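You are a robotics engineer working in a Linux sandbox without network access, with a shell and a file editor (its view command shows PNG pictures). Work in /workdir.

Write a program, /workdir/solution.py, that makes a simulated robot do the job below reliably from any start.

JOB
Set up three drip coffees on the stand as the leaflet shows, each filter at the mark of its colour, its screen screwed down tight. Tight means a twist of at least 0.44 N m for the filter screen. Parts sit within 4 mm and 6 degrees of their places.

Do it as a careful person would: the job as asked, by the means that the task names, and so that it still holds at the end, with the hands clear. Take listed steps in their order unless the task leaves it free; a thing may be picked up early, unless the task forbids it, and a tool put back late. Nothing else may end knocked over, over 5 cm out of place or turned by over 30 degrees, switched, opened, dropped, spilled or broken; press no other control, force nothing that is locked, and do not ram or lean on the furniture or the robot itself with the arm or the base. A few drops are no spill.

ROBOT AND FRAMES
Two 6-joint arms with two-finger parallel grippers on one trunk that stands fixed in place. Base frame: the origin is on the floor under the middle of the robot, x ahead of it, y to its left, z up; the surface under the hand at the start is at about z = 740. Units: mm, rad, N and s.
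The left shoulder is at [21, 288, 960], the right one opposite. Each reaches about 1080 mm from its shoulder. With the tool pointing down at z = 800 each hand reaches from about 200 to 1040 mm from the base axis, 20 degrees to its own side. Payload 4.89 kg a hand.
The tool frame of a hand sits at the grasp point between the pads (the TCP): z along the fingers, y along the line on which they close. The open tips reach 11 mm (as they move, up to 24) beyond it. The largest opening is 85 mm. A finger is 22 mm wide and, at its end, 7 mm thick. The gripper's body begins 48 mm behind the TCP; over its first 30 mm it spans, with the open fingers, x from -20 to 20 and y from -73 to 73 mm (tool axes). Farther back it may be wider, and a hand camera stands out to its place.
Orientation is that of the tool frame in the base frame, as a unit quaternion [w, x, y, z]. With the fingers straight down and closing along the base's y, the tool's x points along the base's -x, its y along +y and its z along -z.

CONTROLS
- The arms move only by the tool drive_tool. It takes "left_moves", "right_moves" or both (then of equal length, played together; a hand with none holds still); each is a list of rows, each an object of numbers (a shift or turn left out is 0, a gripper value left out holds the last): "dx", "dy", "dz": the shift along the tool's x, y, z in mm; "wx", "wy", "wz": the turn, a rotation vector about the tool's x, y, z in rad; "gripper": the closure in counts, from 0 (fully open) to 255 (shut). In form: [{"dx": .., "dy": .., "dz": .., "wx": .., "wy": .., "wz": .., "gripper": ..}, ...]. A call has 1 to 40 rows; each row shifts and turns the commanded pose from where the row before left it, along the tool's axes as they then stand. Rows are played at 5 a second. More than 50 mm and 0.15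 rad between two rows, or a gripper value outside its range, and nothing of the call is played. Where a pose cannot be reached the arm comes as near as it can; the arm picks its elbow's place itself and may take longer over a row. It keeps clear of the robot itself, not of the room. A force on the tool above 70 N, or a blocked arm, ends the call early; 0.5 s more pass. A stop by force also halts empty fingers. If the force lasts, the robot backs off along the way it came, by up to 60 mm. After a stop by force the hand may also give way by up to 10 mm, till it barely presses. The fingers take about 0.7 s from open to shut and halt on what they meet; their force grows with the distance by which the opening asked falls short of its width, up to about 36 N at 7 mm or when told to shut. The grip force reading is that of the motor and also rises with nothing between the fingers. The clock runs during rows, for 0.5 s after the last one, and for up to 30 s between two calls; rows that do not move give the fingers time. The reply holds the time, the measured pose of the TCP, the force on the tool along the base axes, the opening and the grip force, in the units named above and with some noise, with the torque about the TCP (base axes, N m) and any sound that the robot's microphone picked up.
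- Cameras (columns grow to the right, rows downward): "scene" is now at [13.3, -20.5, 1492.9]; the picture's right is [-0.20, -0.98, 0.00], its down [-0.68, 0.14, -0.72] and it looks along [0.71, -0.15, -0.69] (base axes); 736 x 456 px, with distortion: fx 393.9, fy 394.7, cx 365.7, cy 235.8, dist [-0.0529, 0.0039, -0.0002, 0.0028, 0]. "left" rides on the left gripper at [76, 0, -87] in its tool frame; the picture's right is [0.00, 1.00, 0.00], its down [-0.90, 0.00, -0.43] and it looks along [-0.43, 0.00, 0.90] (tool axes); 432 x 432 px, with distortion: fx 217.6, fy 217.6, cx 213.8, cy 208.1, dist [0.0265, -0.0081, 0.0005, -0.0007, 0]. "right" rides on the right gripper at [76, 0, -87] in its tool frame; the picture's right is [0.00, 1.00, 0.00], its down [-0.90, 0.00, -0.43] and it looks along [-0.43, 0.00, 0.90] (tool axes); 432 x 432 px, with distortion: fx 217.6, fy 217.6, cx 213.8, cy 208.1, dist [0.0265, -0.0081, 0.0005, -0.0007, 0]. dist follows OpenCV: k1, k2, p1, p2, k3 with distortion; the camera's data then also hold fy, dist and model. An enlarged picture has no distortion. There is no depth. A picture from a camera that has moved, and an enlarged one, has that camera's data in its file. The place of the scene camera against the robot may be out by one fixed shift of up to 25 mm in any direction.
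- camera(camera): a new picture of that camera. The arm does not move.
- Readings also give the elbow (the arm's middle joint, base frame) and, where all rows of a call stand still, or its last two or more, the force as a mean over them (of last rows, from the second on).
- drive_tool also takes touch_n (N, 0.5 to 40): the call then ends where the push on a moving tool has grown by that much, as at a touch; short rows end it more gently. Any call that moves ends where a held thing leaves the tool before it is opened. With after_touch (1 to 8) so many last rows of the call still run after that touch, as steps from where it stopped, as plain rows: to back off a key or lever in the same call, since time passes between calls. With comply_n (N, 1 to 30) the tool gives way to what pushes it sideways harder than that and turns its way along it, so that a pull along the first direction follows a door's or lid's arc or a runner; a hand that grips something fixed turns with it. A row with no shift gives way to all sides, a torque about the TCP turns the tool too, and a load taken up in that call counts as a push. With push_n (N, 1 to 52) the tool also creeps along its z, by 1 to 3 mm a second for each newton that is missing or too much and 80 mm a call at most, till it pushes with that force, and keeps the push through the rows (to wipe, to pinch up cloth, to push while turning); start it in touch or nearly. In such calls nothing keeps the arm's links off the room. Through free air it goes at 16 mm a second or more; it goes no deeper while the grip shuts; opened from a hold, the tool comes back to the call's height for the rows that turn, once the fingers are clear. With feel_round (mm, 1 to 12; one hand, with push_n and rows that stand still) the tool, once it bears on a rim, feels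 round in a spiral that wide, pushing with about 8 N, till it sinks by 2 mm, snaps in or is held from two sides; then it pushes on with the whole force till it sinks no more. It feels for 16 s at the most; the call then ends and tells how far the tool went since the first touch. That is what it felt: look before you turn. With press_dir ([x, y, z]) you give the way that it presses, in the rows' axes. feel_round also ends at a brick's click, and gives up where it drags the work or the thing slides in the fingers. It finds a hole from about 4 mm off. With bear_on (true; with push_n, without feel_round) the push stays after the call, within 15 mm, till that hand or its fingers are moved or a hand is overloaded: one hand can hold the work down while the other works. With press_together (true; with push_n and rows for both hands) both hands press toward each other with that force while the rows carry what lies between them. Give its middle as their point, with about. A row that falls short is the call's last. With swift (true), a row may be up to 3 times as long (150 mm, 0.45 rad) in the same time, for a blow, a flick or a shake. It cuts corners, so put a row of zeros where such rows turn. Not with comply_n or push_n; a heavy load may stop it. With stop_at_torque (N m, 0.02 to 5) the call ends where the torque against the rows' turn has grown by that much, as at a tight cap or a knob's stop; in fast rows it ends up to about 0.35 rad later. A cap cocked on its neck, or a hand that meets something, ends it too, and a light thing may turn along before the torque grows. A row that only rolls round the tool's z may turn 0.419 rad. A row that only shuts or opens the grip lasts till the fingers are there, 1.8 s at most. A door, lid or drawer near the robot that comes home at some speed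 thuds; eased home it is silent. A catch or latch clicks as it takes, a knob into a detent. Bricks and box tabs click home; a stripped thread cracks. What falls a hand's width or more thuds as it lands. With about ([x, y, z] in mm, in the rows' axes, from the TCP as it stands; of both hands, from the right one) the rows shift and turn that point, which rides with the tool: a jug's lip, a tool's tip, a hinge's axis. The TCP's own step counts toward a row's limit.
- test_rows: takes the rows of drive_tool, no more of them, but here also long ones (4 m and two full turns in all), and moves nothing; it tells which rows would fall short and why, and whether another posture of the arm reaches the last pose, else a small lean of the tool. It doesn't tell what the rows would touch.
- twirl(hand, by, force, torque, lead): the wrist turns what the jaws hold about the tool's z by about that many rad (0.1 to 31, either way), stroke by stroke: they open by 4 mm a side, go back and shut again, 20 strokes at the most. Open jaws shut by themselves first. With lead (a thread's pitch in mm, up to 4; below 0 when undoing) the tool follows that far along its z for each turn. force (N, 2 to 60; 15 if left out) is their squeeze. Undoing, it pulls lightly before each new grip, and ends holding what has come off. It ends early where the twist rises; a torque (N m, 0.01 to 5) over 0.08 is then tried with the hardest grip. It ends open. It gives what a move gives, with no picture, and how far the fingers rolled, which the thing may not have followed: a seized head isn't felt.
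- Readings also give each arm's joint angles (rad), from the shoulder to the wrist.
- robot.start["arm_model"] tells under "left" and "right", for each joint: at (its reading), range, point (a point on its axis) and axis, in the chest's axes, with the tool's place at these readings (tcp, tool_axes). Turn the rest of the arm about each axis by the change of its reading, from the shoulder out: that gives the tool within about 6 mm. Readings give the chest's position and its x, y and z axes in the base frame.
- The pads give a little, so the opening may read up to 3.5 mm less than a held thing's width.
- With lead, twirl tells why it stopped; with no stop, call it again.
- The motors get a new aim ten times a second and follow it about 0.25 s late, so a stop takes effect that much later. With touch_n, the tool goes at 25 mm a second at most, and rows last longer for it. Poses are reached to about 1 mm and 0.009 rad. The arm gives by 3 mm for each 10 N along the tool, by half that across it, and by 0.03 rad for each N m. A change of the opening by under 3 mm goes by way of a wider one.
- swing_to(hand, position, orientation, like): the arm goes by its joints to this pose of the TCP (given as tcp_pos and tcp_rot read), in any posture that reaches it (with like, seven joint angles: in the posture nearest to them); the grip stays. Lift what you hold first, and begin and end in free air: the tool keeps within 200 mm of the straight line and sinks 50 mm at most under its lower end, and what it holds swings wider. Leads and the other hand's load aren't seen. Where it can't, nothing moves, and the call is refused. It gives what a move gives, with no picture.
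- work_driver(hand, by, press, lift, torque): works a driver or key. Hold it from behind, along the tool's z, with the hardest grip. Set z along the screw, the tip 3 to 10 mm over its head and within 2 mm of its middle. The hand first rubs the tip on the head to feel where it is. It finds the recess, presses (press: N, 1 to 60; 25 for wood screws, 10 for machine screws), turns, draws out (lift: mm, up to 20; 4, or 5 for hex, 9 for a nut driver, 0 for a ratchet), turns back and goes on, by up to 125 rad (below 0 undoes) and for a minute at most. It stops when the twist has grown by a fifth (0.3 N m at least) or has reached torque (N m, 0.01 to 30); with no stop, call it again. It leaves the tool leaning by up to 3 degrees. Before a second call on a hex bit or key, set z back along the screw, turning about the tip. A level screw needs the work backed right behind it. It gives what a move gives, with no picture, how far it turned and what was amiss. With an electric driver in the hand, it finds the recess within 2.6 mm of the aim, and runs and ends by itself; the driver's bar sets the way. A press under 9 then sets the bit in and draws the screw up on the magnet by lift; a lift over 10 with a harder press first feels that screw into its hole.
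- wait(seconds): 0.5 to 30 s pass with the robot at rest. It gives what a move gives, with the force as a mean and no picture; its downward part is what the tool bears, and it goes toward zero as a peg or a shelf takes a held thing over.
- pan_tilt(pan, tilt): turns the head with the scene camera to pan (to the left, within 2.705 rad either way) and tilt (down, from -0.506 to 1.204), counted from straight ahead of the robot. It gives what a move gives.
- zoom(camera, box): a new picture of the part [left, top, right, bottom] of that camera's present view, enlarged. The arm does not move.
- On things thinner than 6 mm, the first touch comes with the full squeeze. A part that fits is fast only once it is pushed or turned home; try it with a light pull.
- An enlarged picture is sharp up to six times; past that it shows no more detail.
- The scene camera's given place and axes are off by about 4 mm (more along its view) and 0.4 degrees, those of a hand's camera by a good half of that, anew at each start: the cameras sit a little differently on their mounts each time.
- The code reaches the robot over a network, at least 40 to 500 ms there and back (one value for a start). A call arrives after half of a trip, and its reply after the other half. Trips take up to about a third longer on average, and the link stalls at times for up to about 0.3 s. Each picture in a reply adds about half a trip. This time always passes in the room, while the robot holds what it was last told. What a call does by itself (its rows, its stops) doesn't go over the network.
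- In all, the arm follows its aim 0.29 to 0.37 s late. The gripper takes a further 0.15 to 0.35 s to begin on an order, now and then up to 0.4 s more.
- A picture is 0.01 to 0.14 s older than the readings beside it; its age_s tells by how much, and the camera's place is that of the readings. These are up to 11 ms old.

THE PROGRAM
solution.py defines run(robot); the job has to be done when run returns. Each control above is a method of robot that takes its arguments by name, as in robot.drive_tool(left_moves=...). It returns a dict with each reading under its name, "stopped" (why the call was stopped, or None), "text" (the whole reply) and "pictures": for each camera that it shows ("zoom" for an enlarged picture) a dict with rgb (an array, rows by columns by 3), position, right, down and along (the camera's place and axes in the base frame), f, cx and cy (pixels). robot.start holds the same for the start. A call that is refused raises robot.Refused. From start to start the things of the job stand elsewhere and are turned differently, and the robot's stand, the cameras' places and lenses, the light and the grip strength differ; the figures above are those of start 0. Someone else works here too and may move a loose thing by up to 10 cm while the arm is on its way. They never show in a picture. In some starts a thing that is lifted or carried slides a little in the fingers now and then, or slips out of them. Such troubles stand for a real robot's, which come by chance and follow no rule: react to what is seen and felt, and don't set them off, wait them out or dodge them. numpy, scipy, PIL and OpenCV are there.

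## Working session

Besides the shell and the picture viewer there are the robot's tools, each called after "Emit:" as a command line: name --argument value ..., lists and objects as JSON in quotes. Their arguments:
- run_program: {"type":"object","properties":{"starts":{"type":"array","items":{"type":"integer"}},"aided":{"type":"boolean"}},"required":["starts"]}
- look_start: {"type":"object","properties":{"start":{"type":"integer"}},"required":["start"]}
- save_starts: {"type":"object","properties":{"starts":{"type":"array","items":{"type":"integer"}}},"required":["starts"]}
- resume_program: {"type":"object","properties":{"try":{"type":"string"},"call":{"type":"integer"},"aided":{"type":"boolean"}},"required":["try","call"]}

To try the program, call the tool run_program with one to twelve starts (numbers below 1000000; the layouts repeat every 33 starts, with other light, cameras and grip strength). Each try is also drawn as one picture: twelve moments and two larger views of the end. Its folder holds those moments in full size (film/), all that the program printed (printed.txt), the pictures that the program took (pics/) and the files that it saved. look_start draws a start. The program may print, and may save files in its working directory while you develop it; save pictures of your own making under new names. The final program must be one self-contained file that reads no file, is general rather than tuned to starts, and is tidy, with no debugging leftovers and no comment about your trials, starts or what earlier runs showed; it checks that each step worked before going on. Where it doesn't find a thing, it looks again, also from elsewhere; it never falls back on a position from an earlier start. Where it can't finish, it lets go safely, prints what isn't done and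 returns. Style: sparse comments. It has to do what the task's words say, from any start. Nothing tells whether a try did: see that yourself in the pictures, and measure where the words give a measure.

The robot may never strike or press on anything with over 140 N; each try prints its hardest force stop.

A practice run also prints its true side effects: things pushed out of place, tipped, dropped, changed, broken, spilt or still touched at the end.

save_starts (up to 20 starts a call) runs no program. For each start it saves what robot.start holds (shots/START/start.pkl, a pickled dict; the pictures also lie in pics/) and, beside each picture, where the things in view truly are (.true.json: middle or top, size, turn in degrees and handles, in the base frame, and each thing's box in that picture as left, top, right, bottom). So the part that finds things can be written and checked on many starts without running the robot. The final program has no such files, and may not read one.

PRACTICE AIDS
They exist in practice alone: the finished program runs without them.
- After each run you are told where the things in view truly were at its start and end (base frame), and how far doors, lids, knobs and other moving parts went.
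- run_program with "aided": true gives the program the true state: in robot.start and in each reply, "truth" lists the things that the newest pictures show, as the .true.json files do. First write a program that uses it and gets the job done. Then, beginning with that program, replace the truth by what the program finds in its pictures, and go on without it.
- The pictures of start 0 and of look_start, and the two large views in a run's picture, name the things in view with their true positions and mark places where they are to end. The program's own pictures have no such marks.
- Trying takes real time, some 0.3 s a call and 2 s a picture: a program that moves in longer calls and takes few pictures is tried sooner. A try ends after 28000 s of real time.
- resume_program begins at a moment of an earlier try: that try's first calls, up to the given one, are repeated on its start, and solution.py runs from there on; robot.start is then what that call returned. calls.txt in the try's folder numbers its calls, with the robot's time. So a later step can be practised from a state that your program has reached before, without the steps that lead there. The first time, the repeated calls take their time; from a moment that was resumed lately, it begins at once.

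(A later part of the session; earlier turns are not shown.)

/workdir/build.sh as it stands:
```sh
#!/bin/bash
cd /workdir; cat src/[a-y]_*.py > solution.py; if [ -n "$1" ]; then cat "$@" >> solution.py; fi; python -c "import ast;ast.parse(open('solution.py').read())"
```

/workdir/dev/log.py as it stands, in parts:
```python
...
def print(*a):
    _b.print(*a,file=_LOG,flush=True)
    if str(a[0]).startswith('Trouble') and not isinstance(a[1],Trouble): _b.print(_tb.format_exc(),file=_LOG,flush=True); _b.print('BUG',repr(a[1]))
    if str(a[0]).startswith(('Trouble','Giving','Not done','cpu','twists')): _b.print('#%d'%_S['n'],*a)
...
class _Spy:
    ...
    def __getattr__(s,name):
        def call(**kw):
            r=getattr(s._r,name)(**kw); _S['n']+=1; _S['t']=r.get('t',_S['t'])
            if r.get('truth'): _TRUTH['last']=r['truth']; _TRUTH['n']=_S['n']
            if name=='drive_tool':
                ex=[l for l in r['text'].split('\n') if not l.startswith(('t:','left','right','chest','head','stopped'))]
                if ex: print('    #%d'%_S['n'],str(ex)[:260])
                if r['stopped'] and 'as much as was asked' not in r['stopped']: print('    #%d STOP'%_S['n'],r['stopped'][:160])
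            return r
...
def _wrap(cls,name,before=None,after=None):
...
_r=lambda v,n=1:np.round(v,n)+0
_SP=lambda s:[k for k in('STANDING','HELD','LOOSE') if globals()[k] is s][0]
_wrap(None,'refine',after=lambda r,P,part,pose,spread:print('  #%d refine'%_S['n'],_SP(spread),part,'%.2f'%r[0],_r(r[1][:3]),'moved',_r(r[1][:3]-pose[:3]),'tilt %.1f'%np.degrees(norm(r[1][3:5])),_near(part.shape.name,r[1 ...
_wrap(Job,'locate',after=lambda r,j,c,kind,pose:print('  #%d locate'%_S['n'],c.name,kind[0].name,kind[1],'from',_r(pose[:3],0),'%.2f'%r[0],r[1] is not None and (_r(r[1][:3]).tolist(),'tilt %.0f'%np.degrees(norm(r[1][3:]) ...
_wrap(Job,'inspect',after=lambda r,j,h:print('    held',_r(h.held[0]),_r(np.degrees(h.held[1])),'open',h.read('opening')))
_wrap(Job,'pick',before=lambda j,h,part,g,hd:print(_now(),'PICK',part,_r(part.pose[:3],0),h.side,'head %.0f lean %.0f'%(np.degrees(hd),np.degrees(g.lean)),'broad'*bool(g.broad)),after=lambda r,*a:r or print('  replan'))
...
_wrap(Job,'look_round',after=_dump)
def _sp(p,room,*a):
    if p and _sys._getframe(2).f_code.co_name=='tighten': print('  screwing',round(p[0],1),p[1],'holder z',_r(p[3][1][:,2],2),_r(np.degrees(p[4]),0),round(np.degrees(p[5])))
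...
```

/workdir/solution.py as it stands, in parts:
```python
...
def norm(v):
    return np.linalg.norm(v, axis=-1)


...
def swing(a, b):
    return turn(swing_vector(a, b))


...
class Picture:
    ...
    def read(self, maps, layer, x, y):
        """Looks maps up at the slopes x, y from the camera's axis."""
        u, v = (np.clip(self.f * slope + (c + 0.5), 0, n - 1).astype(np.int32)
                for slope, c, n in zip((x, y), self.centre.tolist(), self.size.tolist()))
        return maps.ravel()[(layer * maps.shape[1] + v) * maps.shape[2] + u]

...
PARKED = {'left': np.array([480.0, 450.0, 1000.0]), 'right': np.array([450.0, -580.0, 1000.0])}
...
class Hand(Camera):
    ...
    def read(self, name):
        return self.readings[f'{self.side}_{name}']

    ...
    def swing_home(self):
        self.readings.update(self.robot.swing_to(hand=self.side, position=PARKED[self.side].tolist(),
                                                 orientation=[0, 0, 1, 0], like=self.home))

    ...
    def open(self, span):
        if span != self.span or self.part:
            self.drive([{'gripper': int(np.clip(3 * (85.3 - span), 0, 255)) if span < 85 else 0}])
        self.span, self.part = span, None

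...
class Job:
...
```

View /workdir/runs/023_start10/film.png

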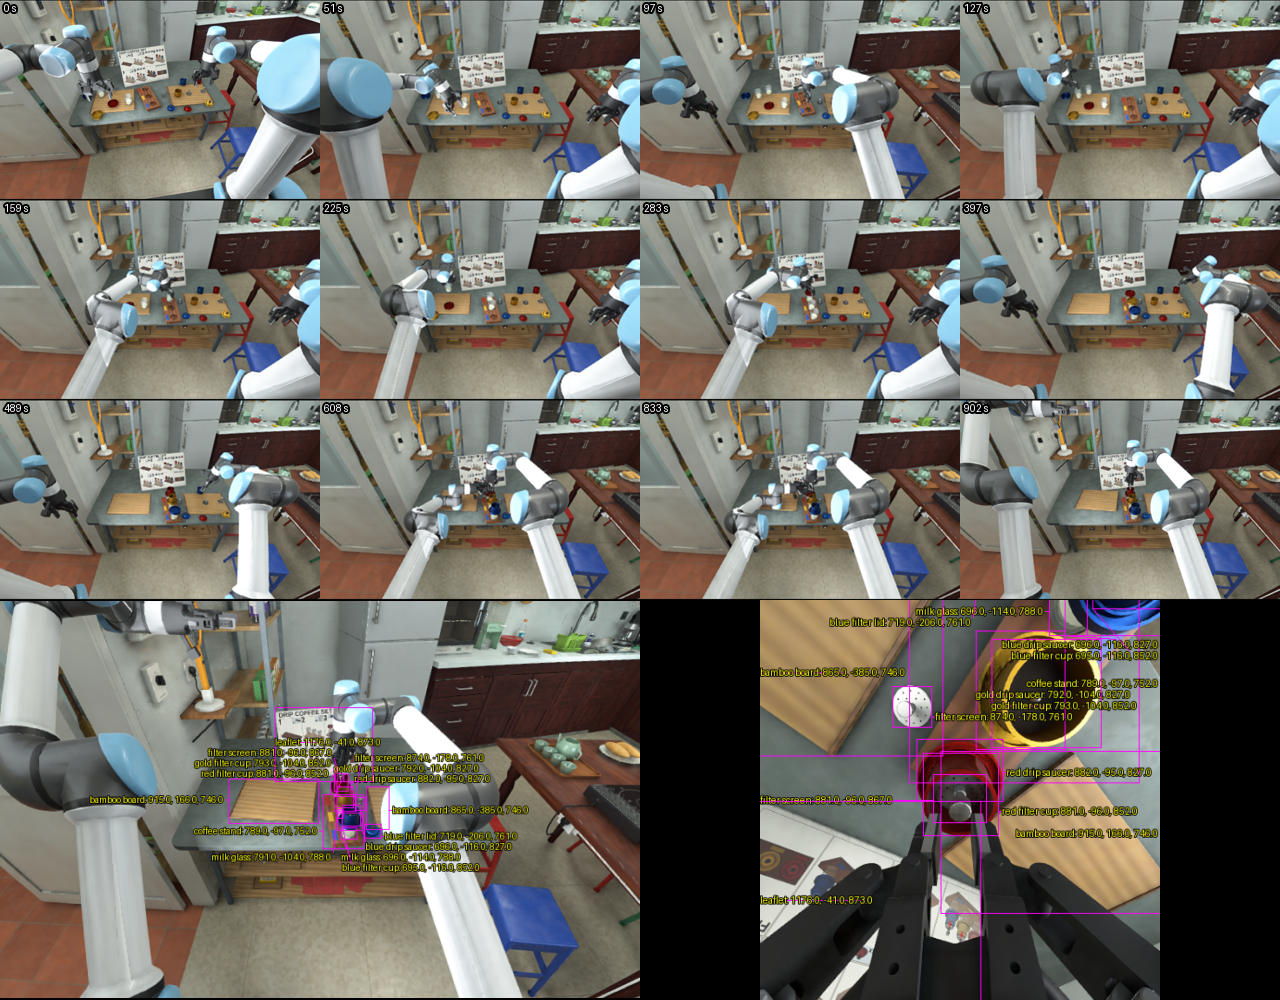

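```bash
cd /workdir && python - <<'E'
s=open('dev/log.py').read()
s=s.replace("('STANDING','HELD','LOOSE')","('STANDING','HELD','LOOSE','LEVEL')")
s=s.replace("def _sp(p,room,*a):","def _sp(p,room,*a,**k):")
s=s.replace("_wrap(Job,'inspect'","_wrap(Job,'seated',after=lambda r,*a:r or print('  NOT SEATED'))\n_wrap(Hand,'swing_home',after=lambda r,h:print('  SWING',h.side,h.read('tcp_pos'),h.read('joint angles'),h.readings['stopped']))\n_wrap(Job,'inspect'")
s=s.replace("if ex: print(","ex=[l for l in ex if not l.startswith(('hardest press','stops so far'))]\n                if ex: print(")
open('dev/log.py','w').write(s)
open('dev/swing.py','w').write('''
_park=Job.park
def _park2(j,h):
    if j.room.table is None and h.side=='left' and norm(h.position-PARKED['left'])>15: h.swing_home()
    _park(j,h)
Job.park=_park2
''')
E
./build.sh dev/log.py dev/swing.py; tail -20 solution.py
```

```text
def _sp(p,room,*a,**k):
    if p and _sys._getframe(2).f_code.co_name=='tighten': print('  screwing',round(p[0],1),p[1],'holder z',_r(p[3][1][:,2],2),_r(np.degrees(p[4]),0),round(np.degrees(p[5])))
_wrap(None,'screwing_plan',after=_sp)
def _yaws(h):
    return [(t['name'][-3:],t['yaw']) for t in _TRUTH.get('last') or [] if t['name'][-3:] in('een','cup') and norm(np.array(t['centre'][:2])-h.position[:2])<15],_TRUTH.get('n')
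def _tw(r,h,rows,**o):
    if 'stop_at_torque' in o or _sys._getframe(2).f_code.co_name=='wrench': print('    #%d tw'%_S['n'],bool(r),h.read('wrist_torque')[2],h.readings[('left' if h.side=='right' else 'right')+'_wrist_torque'][2],h.read('ft_force'),h.read('tcp_pos'),h.read('opening'),'hd %.0f'%np.degrees(np.arctan2(h.rotation[1,0],h.rotation[0,0])),_yaws(h))
_wrap(Hand,'drive',after=_tw)
_wrap(Job,'report',after=lambda r,j:print('twists',{k:round(float(v),2) for k,v in j.twists.items()}))
_run=run
def run(robot):
    import resource
    _run(_Spy(robot))
    print('cpu %.0f s, real %.0f s, robot %.0f s, peak %.0f MB'%(_t.process_time(),_t.time()-_T0,_S['t'],resource.getrusage(0).ru_maxrss/1e3))

_park=Job.park
def _park2(j,h):
    if j.room.table is None and h.side=='left' and norm(h.position-PARKED['left'])>15: h.swing_home()
    _park(j,h)
Job.park=_park2
```

Emit:
run_program --starts '[0,1,12,14,15,17,18,19,2,7,10,16]' --aided true

```text
start 0: the program ran to its end; ended at 1102 s after 632 calls; force stops 0; side effects: none; picture: runs/024_start0/film.png
truly, at the start (base frame, mm): coffee stand middle [817.0, -193.0, 752.0], turned 0.0 degrees; milk glass middle [957.0, 295.0, 781.0], turned 177.0 degrees; red drip saucer middle [673.0, 214.0, 756.0], turned -101.0 degrees; red filter cup middle [997.0, -469.0, 765.0], turned -100.0 degrees; red filter lid middle [633.0, -302.0, 758.0], turned 63.0 degrees; milk glass middle [920.0, 199.0, 784.0], turned -130.0 degrees; gold drip saucer middle [693.0, -26.0, 749.0], turned 126.0 degrees; gold filter cup middle [1090.0, -517.0, 765.0], turned -63.0 degrees; gold filter lid middle [852.0, -412.0, 766.0], turned 165.0 degrees; milk glass middle [908.0, 98.0, 784.0], turned 109.0 degrees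; blue drip saucer middle [775.0, 103.0, 757.0], turned -171.0 degrees; blue filter cup middle [949.0, -348.0, 772.0], turned -90.0 degrees; blue filter lid middle [906.0, -66.0, 758.0], turned 36.0 degrees; filter screen middle [754.0, -365.0, 769.0], turned -166.0 degrees; filter screen middle [818.0, -501.0, 769.0], turned -89.0 degrees; filter screen middle [834.0, -660.0, 761.0], turned -152.0 degrees
truly, at the end (base frame, mm): coffee stand middle [758.0, -178.0, 752.0], turned 3.0 degrees; milk glass middle [664.0, -174.0, 788.0], turned 145.0 degrees; red drip saucer middle [663.0, -175.0, 827.0], turned -133.0 degrees; red filter cup middle [663.0, -176.0, 852.0], turned -89.0 degrees; red filter lid middle [662.0, -176.0, 889.0], turned 78.0 degrees; milk glass middle [853.0, -166.0, 788.0], turned -177.0 degrees; gold drip saucer middle [756.0, -169.0, 827.0], turned 106.0 degrees; gold filter cup middle [755.0, -170.0, 852.0], turned -37.0 degrees; gold filter lid middle [755.0, -170.0, 889.0], turned 180.0 degrees; milk glass middle [757.0, -169.0, 788.0], turned 91.0 degrees; blue drip saucer middle [852.0, -167.0, 827.0], turned 176.0 degrees; blue filter cup middle [852.0, -168.0, 852.0], turned -75.0 degrees; blue filter lid middle [852.0, -167.0, 889.0], turned 22.0 degrees
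#33 Trouble: the stand is not where it was
#632 twists {2: 0.62, 1: 0.6, 0: 0.64}
#632 cpu 133 s, real 2343 s, robot 1102 s, peak 251 MB

start 1: the program ran to its end; ended at 1166 s after 713 calls; force stops 0; side effects: none; picture: runs/024_start1/film.png
truly, at the start (base frame, mm): coffee stand middle [827.0, -67.0, 752.0], turned 39.0 degrees; milk glass middle [962.0, 333.0, 784.0], turned -32.0 degrees; red drip saucer middle [815.0, 245.0, 757.0], turned -90.0 degrees; red filter cup middle [1003.0, -499.0, 770.0], turned 86.0 degrees; red filter lid middle [741.0, -440.0, 766.0], turned 33.0 degrees; milk glass middle [1032.0, 456.0, 776.0], turned -135.0 degrees; gold drip saucer middle [899.0, 135.0, 757.0], turned 129.0 degrees; gold filter cup middle [1074.0, -369.0, 765.0], turned -112.0 degrees; gold filter lid middle [830.0, -594.0, 758.0], turned -24.0 degrees; milk glass middle [693.0, 183.0, 776.0], turned 102.0 degrees; blue drip saucer middle [755.0, 434.0, 752.0], turned -90.0 degrees; blue filter cup middle [961.0, -344.0, 773.0], turned -94.0 degrees; blue filter lid middle [718.0, -300.0, 763.0], turned 0.0 degrees; filter screen middle [832.0, -321.0, 769.0], turned -174.0 degrees; filter screen middle [858.0, -383.0, 769.0], turned -89.0 degrees; filter screen middle [846.0, -444.0, 769.0], turned 95.0 degrees
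truly, at the end (base frame, mm): coffee stand middle [779.0, -65.0, 752.0], turned 50.0 degrees; milk glass middle [773.0, -59.0, 788.0], turned -61.0 degrees; red drip saucer middle [713.0, -132.0, 827.0], turned -121.0 degrees; red filter cup middle [713.0, -133.0, 852.0], turned 112.0 degrees; red filter lid middle [713.0, -132.0, 889.0], turned 62.0 degrees; milk glass middle [713.0, -131.0, 788.0], turned -166.0 degrees; gold drip saucer middle [772.0, -59.0, 827.0], turned 114.0 degrees; gold filter cup middle [772.0, -58.0, 852.0], turned -81.0 degrees; gold filter lid middle [771.0, -58.0, 889.0], turned 21.0 degrees; milk glass middle [835.0, 12.0, 788.0], turned 86.0 degrees; blue drip saucer middle [835.0, 12.0, 827.0], turned -122.0 degrees; blue filter cup middle [835.0, 11.0, 852.0], turned -80.0 degrees; blue filter lid middle [837.0, 11.0, 889.0], turned 14.0 degrees; filter screen middle [772.0, -58.0, 866.0], turned -159.0 degrees; filter screen middle [713.0, -133.0, 866.0], turned -67.0 degrees
#32 Trouble: the stand is not where it was
#713 twists {2: 0.6, 1: 0.6, 0: 0.6}
#713 cpu 141 s, real 2435 s, robot 1166 s, peak 263 MB

start 12: the program ran to its end; ended at 1476 s after 803 calls; force stops 0; side effects: none; picture: runs/024_start12/film.png
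truly, at the start (base frame, mm): coffee stand middle [875.0, -70.0, 752.0], turned -90.0 degrees; milk glass middle [1049.0, 350.0, 776.0], turned 42.0 degrees; red drip saucer middle [691.0, 199.0, 749.0], turned 151.0 degrees; red filter cup middle [1031.0, -489.0, 769.0], turned 106.0 degrees; red filter lid middle [747.0, -427.0, 764.0], turned 94.0 degrees; milk glass middle [916.0, 377.0, 784.0], turned -85.0 degrees; gold drip saucer middle [718.0, -6.0, 749.0], turned -66.0 degrees; gold filter cup middle [700.0, -220.0, 765.0], turned -179.0 degrees; gold filter lid middle [736.0, -314.0, 763.0], turned -147.0 degrees; milk glass middle [822.0, 137.0, 784.0], turned -156.0 degrees; blue drip saucer middle [835.0, 266.0, 757.0], turned -34.0 degrees; blue filter cup middle [977.0, -285.0, 773.0], turned 63.0 degrees; blue filter lid middle [866.0, -290.0, 766.0], turned -140.0 degrees; filter screen middle [776.0, -188.0, 761.0], turned 20.0 degrees; filter screen middle [879.0, -395.0, 769.0], turned -87.0 degrees; filter screen middle [884.0, -499.0, 769.0], turned -87.0 degrees
truly, at the end (base frame, mm): coffee stand middle [855.0, -69.0, 752.0], turned -81.0 degrees; milk glass middle [849.0, 25.0, 788.0], turned 26.0 degrees; red drip saucer middle [848.0, 26.0, 827.0], turned 178.0 degrees; red filter cup middle [848.0, 26.0, 852.0], turned 151.0 degrees; red filter lid middle [849.0, 27.0, 889.0], turned 124.0 degrees; milk glass middle [878.0, -160.0, 788.0], turned -116.0 degrees; gold drip saucer middle [864.0, -67.0, 827.0], turned -68.0 degrees; gold filter cup middle [863.0, -66.0, 852.0], turned -165.0 degrees; gold filter lid middle [863.0, -66.0, 889.0], turned -133.0 degrees; milk glass middle [864.0, -67.0, 788.0], turned -172.0 degrees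; blue drip saucer middle [878.0, -159.0, 827.0], turned -49.0 degrees; blue filter cup middle [878.0, -157.0, 852.0], turned 63.0 degrees; blue filter lid middle [878.0, -158.0, 889.0], turned -124.0 degrees; filter screen middle [848.0, 26.0, 866.0], turned 36.0 degrees; filter screen middle [863.0, -66.0, 866.0], turned -34.0 degrees; filter screen middle [878.0, -157.0, 866.0], turned -49.0 degrees
#335 Trouble: the screen does not go home
#423 Trouble: the right arm does not get to the red cup
#645 Trouble: the left arm does not get to the blue cup
#803 twists {0: 0.6, 1: 0.61, 2: 0.62}
#803 cpu 153 s, real 2799 s, robot 1476 s, peak 263 MB

start 14: the program ran to its end; ended at 1380 s after 739 calls; force stops 0; side effects: none; picture: runs/024_start14/film.png
truly, at the start (base frame, mm): coffee stand middle [825.0, -120.0, 752.0], turned -90.0 degrees; milk glass middle [965.0, 233.0, 776.0], turned 75.0 degrees; red drip saucer middle [699.0, 147.0, 757.0], turned 134.0 degrees; red filter cup middle [938.0, -529.0, 773.0], turned -176.0 degrees; red filter lid middle [815.0, -635.0, 758.0], turned 113.0 degrees; milk glass middle [816.0, 191.0, 784.0], turned -168.0 degrees; gold drip saucer middle [682.0, -123.0, 749.0], turned 51.0 degrees; gold filter cup middle [967.0, -607.0, 765.0], turned 102.0 degrees; gold filter lid middle [672.0, -630.0, 758.0], turned -61.0 degrees; milk glass middle [822.0, 288.0, 784.0], turned -4.0 degrees; blue drip saucer middle [717.0, 289.0, 757.0], turned 159.0 degrees; blue filter cup middle [701.0, -407.0, 773.0], turned -6.0 degrees; blue filter lid middle [618.0, -318.0, 758.0], turned 3.0 degrees; filter screen middle [796.0, -299.0, 769.0], turned -95.0 degrees; filter screen middle [895.0, -373.0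, 769.0], turned 104.0 degrees; filter screen middle [844.0, -540.0, 769.0], turned -21.0 degrees
truly, at the end (base frame, mm): coffee stand middle [825.0, -119.0, 752.0], turned -90.0 degrees; milk glass middle [834.0, -24.0, 788.0], turned 59.0 degrees; red drip saucer middle [834.0, -24.0, 827.0], turned 118.0 degrees; red filter cup middle [834.0, -25.0, 852.0], turned -149.0 degrees; red filter lid middle [834.0, -26.0, 889.0], turned 158.0 degrees; milk glass middle [833.0, -118.0, 788.0], turned 172.0 degrees; gold drip saucer middle [834.0, -119.0, 827.0], turned 45.0 degrees; gold filter cup middle [835.0, -118.0, 852.0], turned 141.0 degrees; gold filter lid middle [834.0, -119.0, 889.0], turned -19.0 degrees; milk glass middle [833.0, -212.0, 788.0], turned -35.0 degrees; blue drip saucer middle [832.0, -213.0, 827.0], turned 98.0 degrees; blue filter cup middle [832.0, -214.0, 852.0], turned 10.0 degrees; blue filter lid middle [833.0, -213.0, 889.0], turned 17.0 degrees; filter screen middle [832.0, -214.0, 866.0], turned -95.0 degrees; filter screen middle [835.0, -118.0, 866.0], turned 123.0 degrees
#415 Trouble: the left arm does not get to the gold cup
#739 twists {0: 0.63, 1: 0.56, 2: 0.62}
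#739 cpu 116 s, real 2788 s, robot 1380 s, peak 259 MB

start 15: the program ran to its end; ended at 1205 s after 723 calls; force stops 0; side effects: none; picture: runs/024_start15/film.png
truly, at the start (base frame, mm): coffee stand middle [825.0, -70.0, 752.0], turned -90.0 degrees; milk glass middle [668.0, 191.0, 780.0], turned 101.0 degrees; red drip saucer middle [676.0, 314.0, 754.0], turned -109.0 degrees; red filter cup middle [813.0, -583.0, 765.0], turned -89.0 degrees; red filter lid middle [678.0, -383.0, 763.0], turned 0.0 degrees; milk glass middle [779.0, 191.0, 784.0], turned 81.0 degrees; gold drip saucer middle [698.0, 20.0, 749.0], turned 84.0 degrees; gold filter cup middle [795.0, -493.0, 773.0], turned 3.0 degrees; gold filter lid middle [686.0, -151.0, 758.0], turned 144.0 degrees; milk glass middle [1002.0, 344.0, 776.0], turned 71.0 degrees; blue drip saucer middle [758.0, 451.0, 749.0], turned -127.0 degrees; blue filter cup middle [1123.0, -450.0, 765.0], turned -8.0 degrees; blue filter lid middle [899.0, -388.0, 766.0], turned 95.0 degrees; filter screen middle [815.0, -280.0, 769.0], turned -90.0 degrees; filter screen middle [804.0, -411.0, 769.0], turned -16.0 degrees; filter screen middle [695.0, -481.0, 769.0], turned -103.0 degrees
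truly, at the end (base frame, mm): coffee stand middle [825.0, -70.0, 752.0], turned -90.0 degrees; milk glass middle [834.0, 24.0, 788.0], turned 86.0 degrees; red drip saucer middle [835.0, 23.0, 827.0], turned 147.0 degrees; red filter cup middle [835.0, 22.0, 852.0], turned -44.0 degrees; red filter lid middle [834.0, 21.0, 889.0], turned 30.0 degrees; milk glass middle [832.0, -69.0, 788.0], turned 65.0 degrees; gold drip saucer middle [832.0, -68.0, 827.0], turned 67.0 degrees; gold filter cup middle [832.0, -67.0, 852.0], turned 31.0 degrees; gold filter lid middle [832.0, -67.0, 889.0], turned 143.0 degrees; milk glass middle [833.0, -163.0, 788.0], turned 35.0 degrees; blue drip saucer middle [834.0, -164.0, 827.0], turned 166.0 degrees; blue filter cup middle [834.0, -165.0, 852.0], turned 15.0 degrees; blue filter lid middle [833.0, -166.0, 889.0], turned 110.0 degrees; filter screen middle [834.0, -165.0, 866.0], turned -82.0 degrees
#723 twists {0: 0.58, 1: 0.58, 2: 0.57}
#723 cpu 111 s, real 2450 s, robot 1205 s, peak 204 MB

start 17: the program ran to its end; ended at 1199 s after 621 calls; force stops 0; side effects: none; picture: runs/024_start17/film.png
truly, at the start (base frame, mm): coffee stand middle [825.0, -120.0, 752.0], turned -90.0 degrees; milk glass middle [868.0, 298.0, 784.0], turned 39.0 degrees; red drip saucer middle [731.0, 234.0, 757.0], turned -29.0 degrees; red filter cup middle [962.0, -557.0, 769.0], turned 178.0 degrees; red filter lid middle [909.0, -335.0, 766.0], turned 25.0 degrees; milk glass middle [1080.0, 174.0, 776.0], turned 136.0 degrees; gold drip saucer middle [765.0, 90.0, 757.0], turned -90.0 degrees; gold filter cup middle [1016.0, -448.0, 765.0], turned 2.0 degrees; gold filter lid middle [650.0, -529.0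, 758.0], turned 8.0 degrees; milk glass middle [877.0, 144.0, 784.0], turned -108.0 degrees; blue drip saucer middle [1076.0, 338.0, 749.0], turned 180.0 degrees; blue filter cup middle [719.0, -188.0, 765.0], turned 83.0 degrees; blue filter lid middle [694.0, -36.0, 758.0], turned -159.0 degrees; filter screen middle [812.0, -369.0, 769.0], turned -102.0 degrees; filter screen middle [806.0, -463.0, 769.0], turned 114.0 degrees; filter screen middle [908.0, -669.0, 761.0], turned 176.0 degrees
truly, at the end (base frame, mm): coffee stand middle [825.0, -120.0, 752.0], turned -90.0 degrees; milk glass middle [833.0, -214.0, 788.0], turned 8.0 degrees; red drip saucer middle [833.0, -26.0, 827.0], turned -47.0 degrees; red filter cup middle [834.0, -26.0, 852.0], turned -139.0 degrees; red filter lid middle [834.0, -25.0, 889.0], turned 39.0 degrees; milk glass middle [833.0, -25.0, 788.0], turned 103.0 degrees; gold drip saucer middle [832.0, -120.0, 827.0], turned -105.0 degrees; gold filter cup middle [833.0, -120.0, 852.0], turned 33.0 degrees; gold filter lid middle [834.0, -120.0, 889.0], turned 35.0 degrees; milk glass middle [832.0, -119.0, 788.0], turned -124.0 degrees; blue drip saucer middle [833.0, -215.0, 827.0], turned 148.0 degrees; blue filter cup middle [833.0, -215.0, 852.0], turned 66.0 degrees; blue filter lid middle [833.0, -215.0, 889.0], turned -176.0 degrees
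#621 twists {0: 0.64, 1: 0.59, 2: 0.65}
#621 cpu 109 s, real 2447 s, robot 1199 s, peak 201 MB

start 18: the program ran to its end; ended at 1186 s after 662 calls; force stops 0; side effects: none; picture: runs/024_start18/film.png
truly, at the start (base frame, mm): coffee stand middle [875.0, -70.0, 752.0], turned -90.0 degrees; milk glass middle [868.0, 467.0, 776.0], turned -121.0 degrees; red drip saucer middle [918.0, 161.0, 757.0], turned 89.0 degrees; red filter cup middle [771.0, -459.0, 773.0], turned 91.0 degrees; red filter lid middle [761.0, -145.0, 758.0], turned -87.0 degrees; milk glass middle [1120.0, 300.0, 776.0], turned 84.0 degrees; gold drip saucer middle [729.0, 244.0, 755.0], turned -21.0 degrees; gold filter cup middle [951.0, -280.0, 773.0], turned -90.0 degrees; gold filter lid middle [889.0, -368.0, 766.0], turned 155.0 degrees; milk glass middle [738.0, -16.0, 776.0], turned -45.0 degrees; blue drip saucer middle [690.0, 124.0, 749.0], turned -157.0 degrees; blue filter cup middle [1018.0, -403.0, 765.0], turned 0.0 degrees; blue filter lid middle [725.0, -338.0, 763.0], turned -174.0 degrees; filter screen middle [865.0, -280.0, 769.0], turned -90.0 degrees; filter screen middle [811.0, -359.0, 769.0], turned 174.0 degrees; filter screen middle [865.0, -490.0, 769.0], turned -90.0 degrees
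truly, at the end (base frame, mm): coffee stand middle [845.0, -70.0, 752.0], turned -90.0 degrees; milk glass middle [854.0, -164.0, 788.0], turned -171.0 degrees; red drip saucer middle [855.0, 25.0, 827.0], turned 73.0 degrees; red filter cup middle [855.0, 24.0, 852.0], turned 119.0 degrees; red filter lid middle [856.0, 24.0, 889.0], turned -73.0 degrees; milk glass middle [854.0, -70.0, 788.0], turned 69.0 degrees; gold drip saucer middle [855.0, -69.0, 827.0], turned -66.0 degrees; gold filter cup middle [855.0, -69.0, 852.0], turned -75.0 degrees; gold filter lid middle [854.0, -68.0, 889.0], turned 169.0 degrees; milk glass middle [854.0, 24.0, 788.0], turned -46.0 degrees; blue drip saucer middle [854.0, -164.0, 827.0], turned 166.0 degrees; blue filter cup middle [855.0, -165.0, 852.0], turned 9.0 degrees; blue filter lid middle [855.0, -164.0, 889.0], turned -158.0 degrees; filter screen middle [855.0, -165.0, 866.0], turned -81.0 degrees
#662 twists {0: 0.61, 1: 0.61, 2: 0.6}
#662 cpu 149 s, real 2441 s, robot 1186 s, peak 204 MB

start 19: the program ran to its end; ended at 1142 s after 629 calls; force stops 0; side effects: none; picture: runs/024_start19/film.png
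truly, at the start (base frame, mm): coffee stand middle [825.0, -70.0, 752.0], turned -90.0 degrees; milk glass middle [919.0, 449.0, 776.0], turned -68.0 degrees; red drip saucer middle [916.0, 157.0, 757.0], turned -151.0 degrees; red filter cup middle [1027.0, -405.0, 765.0], turned 63.0 degrees; red filter lid middle [681.0, -598.0, 758.0], turned 128.0 degrees; milk glass middle [1019.0, 274.0, 776.0], turned 34.0 degrees; gold drip saucer middle [681.0, -149.0, 749.0], turned -57.0 degrees; gold filter cup middle [901.0, -280.0, 773.0], turned -90.0 degrees; gold filter lid middle [808.0, -481.0, 766.0], turned -123.0 degrees; milk glass middle [906.0, 344.0, 784.0], turned -18.0 degrees; blue drip saucer middle [775.0, 219.0, 757.0], turned -29.0 degrees; blue filter cup middle [906.0, -447.0, 773.0], turned -163.0 degrees; blue filter lid middle [680.0, -274.0, 764.0], turned -81.0 degrees; filter screen middle [779.0, -280.0, 769.0], turned 117.0 degrees; filter screen middle [802.0, -386.0, 769.0], turned 32.0 degrees; filter screen middle [864.0, -627.0, 761.0], turned -81.0 degrees
truly, at the end (base frame, mm): coffee stand middle [825.0, -70.0, 752.0], turned -90.0 degrees; milk glass middle [834.0, 24.0, 788.0], turned -99.0 degrees; red drip saucer middle [834.0, 25.0, 827.0], turned -166.0 degrees; red filter cup middle [833.0, 24.0, 852.0], turned 93.0 degrees; red filter lid middle [833.0, 24.0, 889.0], turned 172.0 degrees; milk glass middle [833.0, -70.0, 788.0], turned 4.0 degrees; gold drip saucer middle [833.0, -71.0, 827.0], turned -57.0 degrees; gold filter cup middle [834.0, -71.0, 852.0], turned -75.0 degrees; gold filter lid middle [835.0, -71.0, 889.0], turned -92.0 degrees; milk glass middle [833.0, -163.0, 788.0], turned -63.0 degrees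; blue drip saucer middle [833.0, -164.0, 827.0], turned -45.0 degrees; blue filter cup middle [833.0, -165.0, 852.0], turned -150.0 degrees; blue filter lid middle [834.0, -165.0, 889.0], turned -67.0 degrees; filter screen middle [834.0, -71.0, 866.0], turned 132.0 degrees
#629 twists {0: 0.61, 1: 0.58, 2: 0.64}
#629 cpu 109 s, real 2303 s, robot 1142 s, peak 205 MB

start 2: the program ran to its end; ended at 1346 s after 745 calls; force stops 0; side effects: none; picture: runs/024_start2/film.png
truly, at the start (base frame, mm): coffee stand middle [825.0, -170.0, 752.0], turned -90.0 degrees; milk glass middle [896.0, 45.0, 784.0], turned 120.0 degrees; red drip saucer middle [654.0, 115.0, 750.0], turned -101.0 degrees; red filter cup middle [1054.0, -660.0, 765.0], turned -1.0 degrees; red filter lid middle [637.0, -512.0, 758.0], turned 38.0 degrees; milk glass middle [1053.0, 185.0, 776.0], turned -151.0 degrees; gold drip saucer middle [793.0, 139.0, 757.0], turned -71.0 degrees; gold filter cup middle [693.0, -95.0, 765.0], turned -103.0 degrees; gold filter lid middle [1014.0, -452.0, 758.0], turned -21.0 degrees; milk glass middle [671.0, 254.0, 780.0], turned 163.0 degrees; blue drip saucer middle [915.0, 333.0, 752.0], turned 12.0 degrees; blue filter cup middle [665.0, -628.0, 769.0], turned -135.0 degrees; blue filter lid middle [693.0, -357.0, 766.0], turned -77.0 degrees; filter screen middle [889.0, -350.0, 769.0], turned 154.0 degrees; filter screen middle [799.0, -521.0, 769.0], turned -170.0 degrees; filter screen middle [791.0, -596.0, 769.0], turned -85.0 degrees
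truly, at the end (base frame, mm): coffee stand middle [815.0, -170.0, 752.0], turned -90.0 degrees; milk glass middle [824.0, -75.0, 788.0], turned 116.0 degrees; red drip saucer middle [824.0, -76.0, 827.0], turned -136.0 degrees; red filter cup middle [823.0, -76.0, 852.0], turned 40.0 degrees; red filter lid middle [824.0, -76.0, 889.0], turned 83.0 degrees; milk glass middle [822.0, -262.0, 788.0], turned 159.0 degrees; gold drip saucer middle [825.0, -171.0, 827.0], turned -88.0 degrees; gold filter cup middle [824.0, -172.0, 852.0], turned -117.0 degrees; gold filter lid middle [825.0, -171.0, 889.0], turned -6.0 degrees; milk glass middle [824.0, -170.0, 788.0], turned 132.0 degrees; blue drip saucer middle [823.0, -263.0, 827.0], turned -51.0 degrees; blue filter cup middle [823.0, -264.0, 852.0], turned -110.0 degrees; blue filter lid middle [823.0, -264.0, 889.0], turned -62.0 degrees; filter screen middle [823.0, -264.0, 866.0], turned 149.0 degrees
#46 Trouble: the glass is not where it was
#745 twists {0: 0.59, 1: 0.55, 2: 0.56}
#745 cpu 156 s, real 2764 s, robot 1346 s, peak 243 MB

start 7: the program ran to its end; ended at 1330 s after 774 calls; force stops 0; side effects: none; picture: runs/024_start7/film.png
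truly, at the start (base frame, mm): coffee stand middle [875.0, -70.0, 752.0], turned -90.0 degrees; milk glass middle [853.0, 136.0, 784.0], turned -115.0 degrees; red drip saucer middle [957.0, 164.0, 757.0], turned -109.0 degrees; red filter cup middle [1055.0, -509.0, 765.0], turned 136.0 degrees; red filter lid middle [960.0, -461.0, 766.0], turned -81.0 degrees; milk glass middle [969.0, 448.0, 776.0], turned 175.0 degrees; gold drip saucer middle [712.0, 135.0, 750.0], turned -10.0 degrees; gold filter cup middle [894.0, -349.0, 773.0], turned -176.0 degrees; gold filter lid middle [728.0, -289.0, 763.0], turned 179.0 degrees; milk glass middle [748.0, -103.0, 776.0], turned -62.0 degrees; blue drip saucer middle [715.0, 357.0, 750.0], turned -10.0 degrees; blue filter cup middle [1055.0, -391.0, 765.0], turned 95.0 degrees; blue filter lid middle [745.0, -370.0, 766.0], turned -80.0 degrees; filter screen middle [856.0, -253.0, 769.0], turned 73.0 degrees; filter screen middle [873.0, -426.0, 769.0], turned 78.0 degrees; filter screen middle [695.0, -464.0, 761.0], turned 54.0 degrees
truly, at the end (base frame, mm): coffee stand middle [844.0, -71.0, 752.0], turned -90.0 degrees; milk glass middle [852.0, -71.0, 788.0], turned -134.0 degrees; red drip saucer middle [853.0, 23.0, 827.0], turned -127.0 degrees; red filter cup middle [854.0, 22.0, 852.0], turned 179.0 degrees; red filter lid middle [855.0, 23.0, 889.0], turned -49.0 degrees; milk glass middle [850.0, -165.0, 788.0], turned 128.0 degrees; gold drip saucer middle [853.0, -69.0, 827.0], turned -60.0 degrees; gold filter cup middle [854.0, -69.0, 852.0], turned -165.0 degrees; gold filter lid middle [855.0, -69.0, 889.0], turned -166.0 degrees; milk glass middle [852.0, 23.0, 788.0], turned -48.0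 degrees; blue drip saucer middle [850.0, -166.0, 827.0], turned -42.0 degrees; blue filter cup middle [850.0, -165.0, 852.0], turned 109.0 degrees; blue filter lid middle [850.0, -165.0, 889.0], turned -65.0 degrees; filter screen middle [850.0, -165.0, 866.0], turned 73.0 degrees; filter screen middle [854.0, -69.0, 866.0], turned 113.0 degrees; filter screen middle [854.0, 22.0, 866.0], turned 90.0 degrees
#347 Trouble: the right arm does not get to the red cup
#774 twists {0: 0.59, 1: 0.58, 2: 0.53}
#774 cpu 136 s, real 2722 s, robot 1330 s, peak 266 MB

start 10: the program ran to its end; ended at 1254 s after 687 calls; force stops 0; side effects: none; picture: runs/024_start10/film.png
truly, at the start (base frame, mm): coffee stand middle [860.0, -46.0, 752.0], turned -165.0 degrees; milk glass middle [940.0, 330.0, 784.0], turned -90.0 degrees; red drip saucer middle [820.0, 225.0, 757.0], turned -90.0 degrees; red filter cup middle [1008.0, -513.0, 770.0], turned 79.0 degrees; red filter lid middle [699.0, -327.0, 758.0], turned 87.0 degrees; milk glass middle [993.0, 253.0, 784.0], turned 18.0 degrees; gold drip saucer middle [722.0, 327.0, 750.0], turned -172.0 degrees; gold filter cup middle [855.0, -287.0, 773.0], turned 10.0 degrees; gold filter lid middle [725.0, -503.0, 763.0], turned 88.0 degrees; milk glass middle [819.0, 104.0, 784.0], turned -86.0 degrees; blue drip saucer middle [957.0, 451.0, 749.0], turned 13.0 degrees; blue filter cup middle [1004.0, -370.0, 770.0], turned 156.0 degrees; blue filter lid middle [719.0, -206.0, 761.0], turned 37.0 degrees; filter screen middle [874.0, -178.0, 761.0], turned -169.0 degrees; filter screen middle [865.0, -385.0, 769.0], turned -90.0 degrees; filter screen middle [879.0, -514.0, 769.0], turned -96.0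 degrees
truly, at the end (base frame, mm): coffee stand middle [780.0, -83.0, 752.0], turned -174.0 degrees; milk glass middle [688.0, -101.0, 788.0], turned -122.0 degrees; red drip saucer middle [875.0, -79.0, 827.0], turned -90.0 degrees; red filter cup middle [875.0, -80.0, 852.0], turned 108.0 degrees; red filter lid middle [875.0, -79.0, 889.0], turned 102.0 degrees; milk glass middle [876.0, -80.0, 788.0], turned 1.0 degrees; gold drip saucer middle [782.0, -92.0, 827.0], turned -128.0 degrees; gold filter cup middle [781.0, -92.0, 852.0], turned 25.0 degrees; gold filter lid middle [782.0, -92.0, 889.0], turned 119.0 degrees; milk glass middle [782.0, -91.0, 788.0], turned -102.0 degrees; blue drip saucer middle [687.0, -102.0, 827.0], turned -34.0 degrees; blue filter cup middle [686.0, -103.0, 852.0], turned -174.0 degrees; blue filter lid middle [686.0, -103.0, 889.0], turned 51.0 degrees; filter screen middle [686.0, -103.0, 866.0], turned -155.0 degrees; filter screen middle [781.0, -92.0, 866.0], turned -66.0 degrees
#687 twists {0: 0.62, 1: 0.59, 2: 0.58}
#687 cpu 114 s, real 2638 s, robot 1254 s, peak 205 MB

start 16: the program ran to its end; ended at 1481 s after 748 calls; force stops 0; side effects: none; picture: runs/024_start16/film.png
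truly, at the start (base frame, mm): coffee stand middle [883.0, -71.0, 752.0], turned -91.0 degrees; milk glass middle [935.0, 155.0, 784.0], turned 91.0 degrees; red drip saucer middle [778.0, 238.0, 757.0], turned -91.0 degrees; red filter cup middle [789.0, -282.0, 773.0], turned 169.0 degrees; red filter lid middle [872.0, -500.0, 766.0], turned -84.0 degrees; milk glass middle [946.0, 284.0, 784.0], turned 120.0 degrees; gold drip saucer middle [729.0, 59.0, 752.0], turned 93.0 degrees; gold filter cup middle [954.0, -270.0, 773.0], turned -96.0 degrees; gold filter lid middle [796.0, -386.0, 766.0], turned -6.0 degrees; milk glass middle [1048.0, 282.0, 776.0], turned 82.0 degrees; blue drip saucer middle [820.0, 374.0, 757.0], turned 164.0 degrees; blue filter cup middle [976.0, -474.0, 773.0], turned -27.0 degrees; blue filter lid middle [703.0, -117.0, 758.0], turned -51.0 degrees; filter screen middle [870.0, -301.0, 769.0], turned 178.0 degrees; filter screen middle [888.0, -369.0, 769.0], turned 172.0 degrees; filter screen middle [703.0, -409.0, 761.0], turned 107.0 degrees
truly, at the end (base frame, mm): coffee stand middle [854.0, -71.0, 752.0], turned -82.0 degrees; milk glass middle [875.0, -162.0, 788.0], turned 74.0 degrees; red drip saucer middle [847.0, 23.0, 827.0], turned -108.0 degrees; red filter cup middle [847.0, 22.0, 852.0], turned -176.0 degrees; red filter lid middle [847.0, 22.0, 889.0], turned -54.0 degrees; milk glass middle [862.0, -69.0, 788.0], turned 104.0 degrees; gold drip saucer middle [862.0, -69.0, 827.0], turned 153.0 degrees; gold filter cup middle [863.0, -69.0, 852.0], turned -80.0 degrees; gold filter lid middle [863.0, -70.0, 889.0], turned 23.0 degrees; milk glass middle [848.0, 23.0, 788.0], turned 52.0 degrees; blue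 drip saucer middle [875.0, -163.0, 827.0], turned 87.0 degrees; blue filter cup middle [876.0, -163.0, 852.0], turned -13.0 degrees; blue filter lid middle [876.0, -164.0, 889.0], turned -63.0 degrees; filter screen middle [863.0, -69.0, 866.0], turned -167.0 degrees; filter screen middle [876.0, -163.0, 866.0], turned -165.0 degrees
#542 Trouble: the left arm does not get to the blue cup
#748 twists {0: 0.57, 1: 0.56, 2: 0.53}
#748 cpu 129 s, real 2928 s, robot 1481 s, peak 275 MB
```

```bash
cd /workdir && ./build.sh && cp solution.py good_024.py && cp -r src src_024 && cat runs/024_start12/printed.txt | cut -c1-200; for s in 12 14 7 16; do echo == $s; grep -v "^    aim" runs/024_start$s/log.txt | grep -B5 "^Trouble: the .* arm" | cut -c1-200; done; grep -h SWING runs/024_*/log.txt | head -3; grep -h "leant\|thud\|crack\|left the tool" runs/024_*/log.txt | head -20
```

```text
#335 Trouble: the screen does not go home
#423 Trouble: the right arm does not get to the red cup
#645 Trouble: the left arm does not get to the blue cup
#803 twists {0: 0.6, 1: 0.61, 2: 0.62}
#803 cpu 153 s, real 2799 s, robot 1476 s, peak 263 MB
== 12
    #403 feel right False short [-0.1 -0.2 -0.2] F [0.8, -0.9, -0.2]
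    #404 feel right True short [-0.4  0.3  5. ] F [-1.0, -0.3, 1.3]
  722/1283 #406 TIGHTEN 0
  screwing 13.2 left holder z [ 0.97  0.05 -0.24] [323.  -7.] 223
    #419 feel right False short [ 1.9 -0.3 -2. ] F [0.7, 0.1, 0.3]
Trouble: the right arm does not get to the red cup
--
    #624 feel right False short [-0.1 -0.2  0.2] F [0.1, 0.0, 0.4]
    #630 feel right True short [0.1 0.7 5. ] F [0.4, 0.2, 0.5]
 1146/2207 #632 TIGHTEN 2
  screwing 13.7 right holder z [ 0.97  0.05 -0.24] [  -2. -332.] -112
    #641 feel left False short [1.1 1.5 0. ] F [1.0, -0.3, 0.8]
Trouble: the left arm does not get to the blue cup
== 14
    #392 feel right False short [-0.7 -0.6 -1. ] F [-0.1, -0.1, -0.7]
    #398 feel right True short [1.1 0.2 4.8] F [0.0, 0.5, 0.7]
  762/1409 #400 TIGHTEN 1
  screwing 11.3 right holder z [ 0.96  0.11 -0.24] [   1. -329.] -159
    #410 feel left False short [ 1.2  0.8 -0.6] F [-0.1, 0.3, 0.4]
Trouble: the left arm does not get to the gold cup
== 7
    #324 feel right False short [-0.8  0.   0.8] F [-0.7, 0.8, -0.6]
    #327 feel right True short [ 0.7 -0.7  6.2] F [-0.5, 1.5, 1.5]
  602/1026 #329 TIGHTEN 0
  screwing 14.5 left holder z [ 0.96 -0.11 -0.24] [323.  -7.] 213
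    #342 feel right False short [-0.7  0.7 -0.8] F [-0.3, 1.0, 0.0]
Trouble: the right arm does not get to the red cup
== 16
    #523 feel right False short [ 0.6 -0.2 -1.1] F [-0.6, 0.5, -0.8]
    #529 feel right True short [-0.6  0.   4.7] F [-0.1, -0.7, 0.1]
 1060/2048 #531 TIGHTEN 2
  screwing 13.2 right holder z [ 0.97  0.04 -0.24] [  -2. -332.] -112
    #538 feel left False short [0.2 0.  1.1] F [0.3, 1.0, -0.2]
Trouble: the left arm does not get to the blue cup
  SWING left [480.0, 450.1, 999.9] [-0.396, -0.161, 0.0, 2.089, 1.93, 1.569, -0.396] None
  SWING left [480.0, 450.3, 1000.4] [-0.398, -0.162, 0.0, 2.089, 1.929, 1.566, -0.398] None
  SWING left [479.8, 450.3, 999.8] [-0.398, -0.161, 0.0, 2.091, 1.93, 1.567, -0.398] None
```

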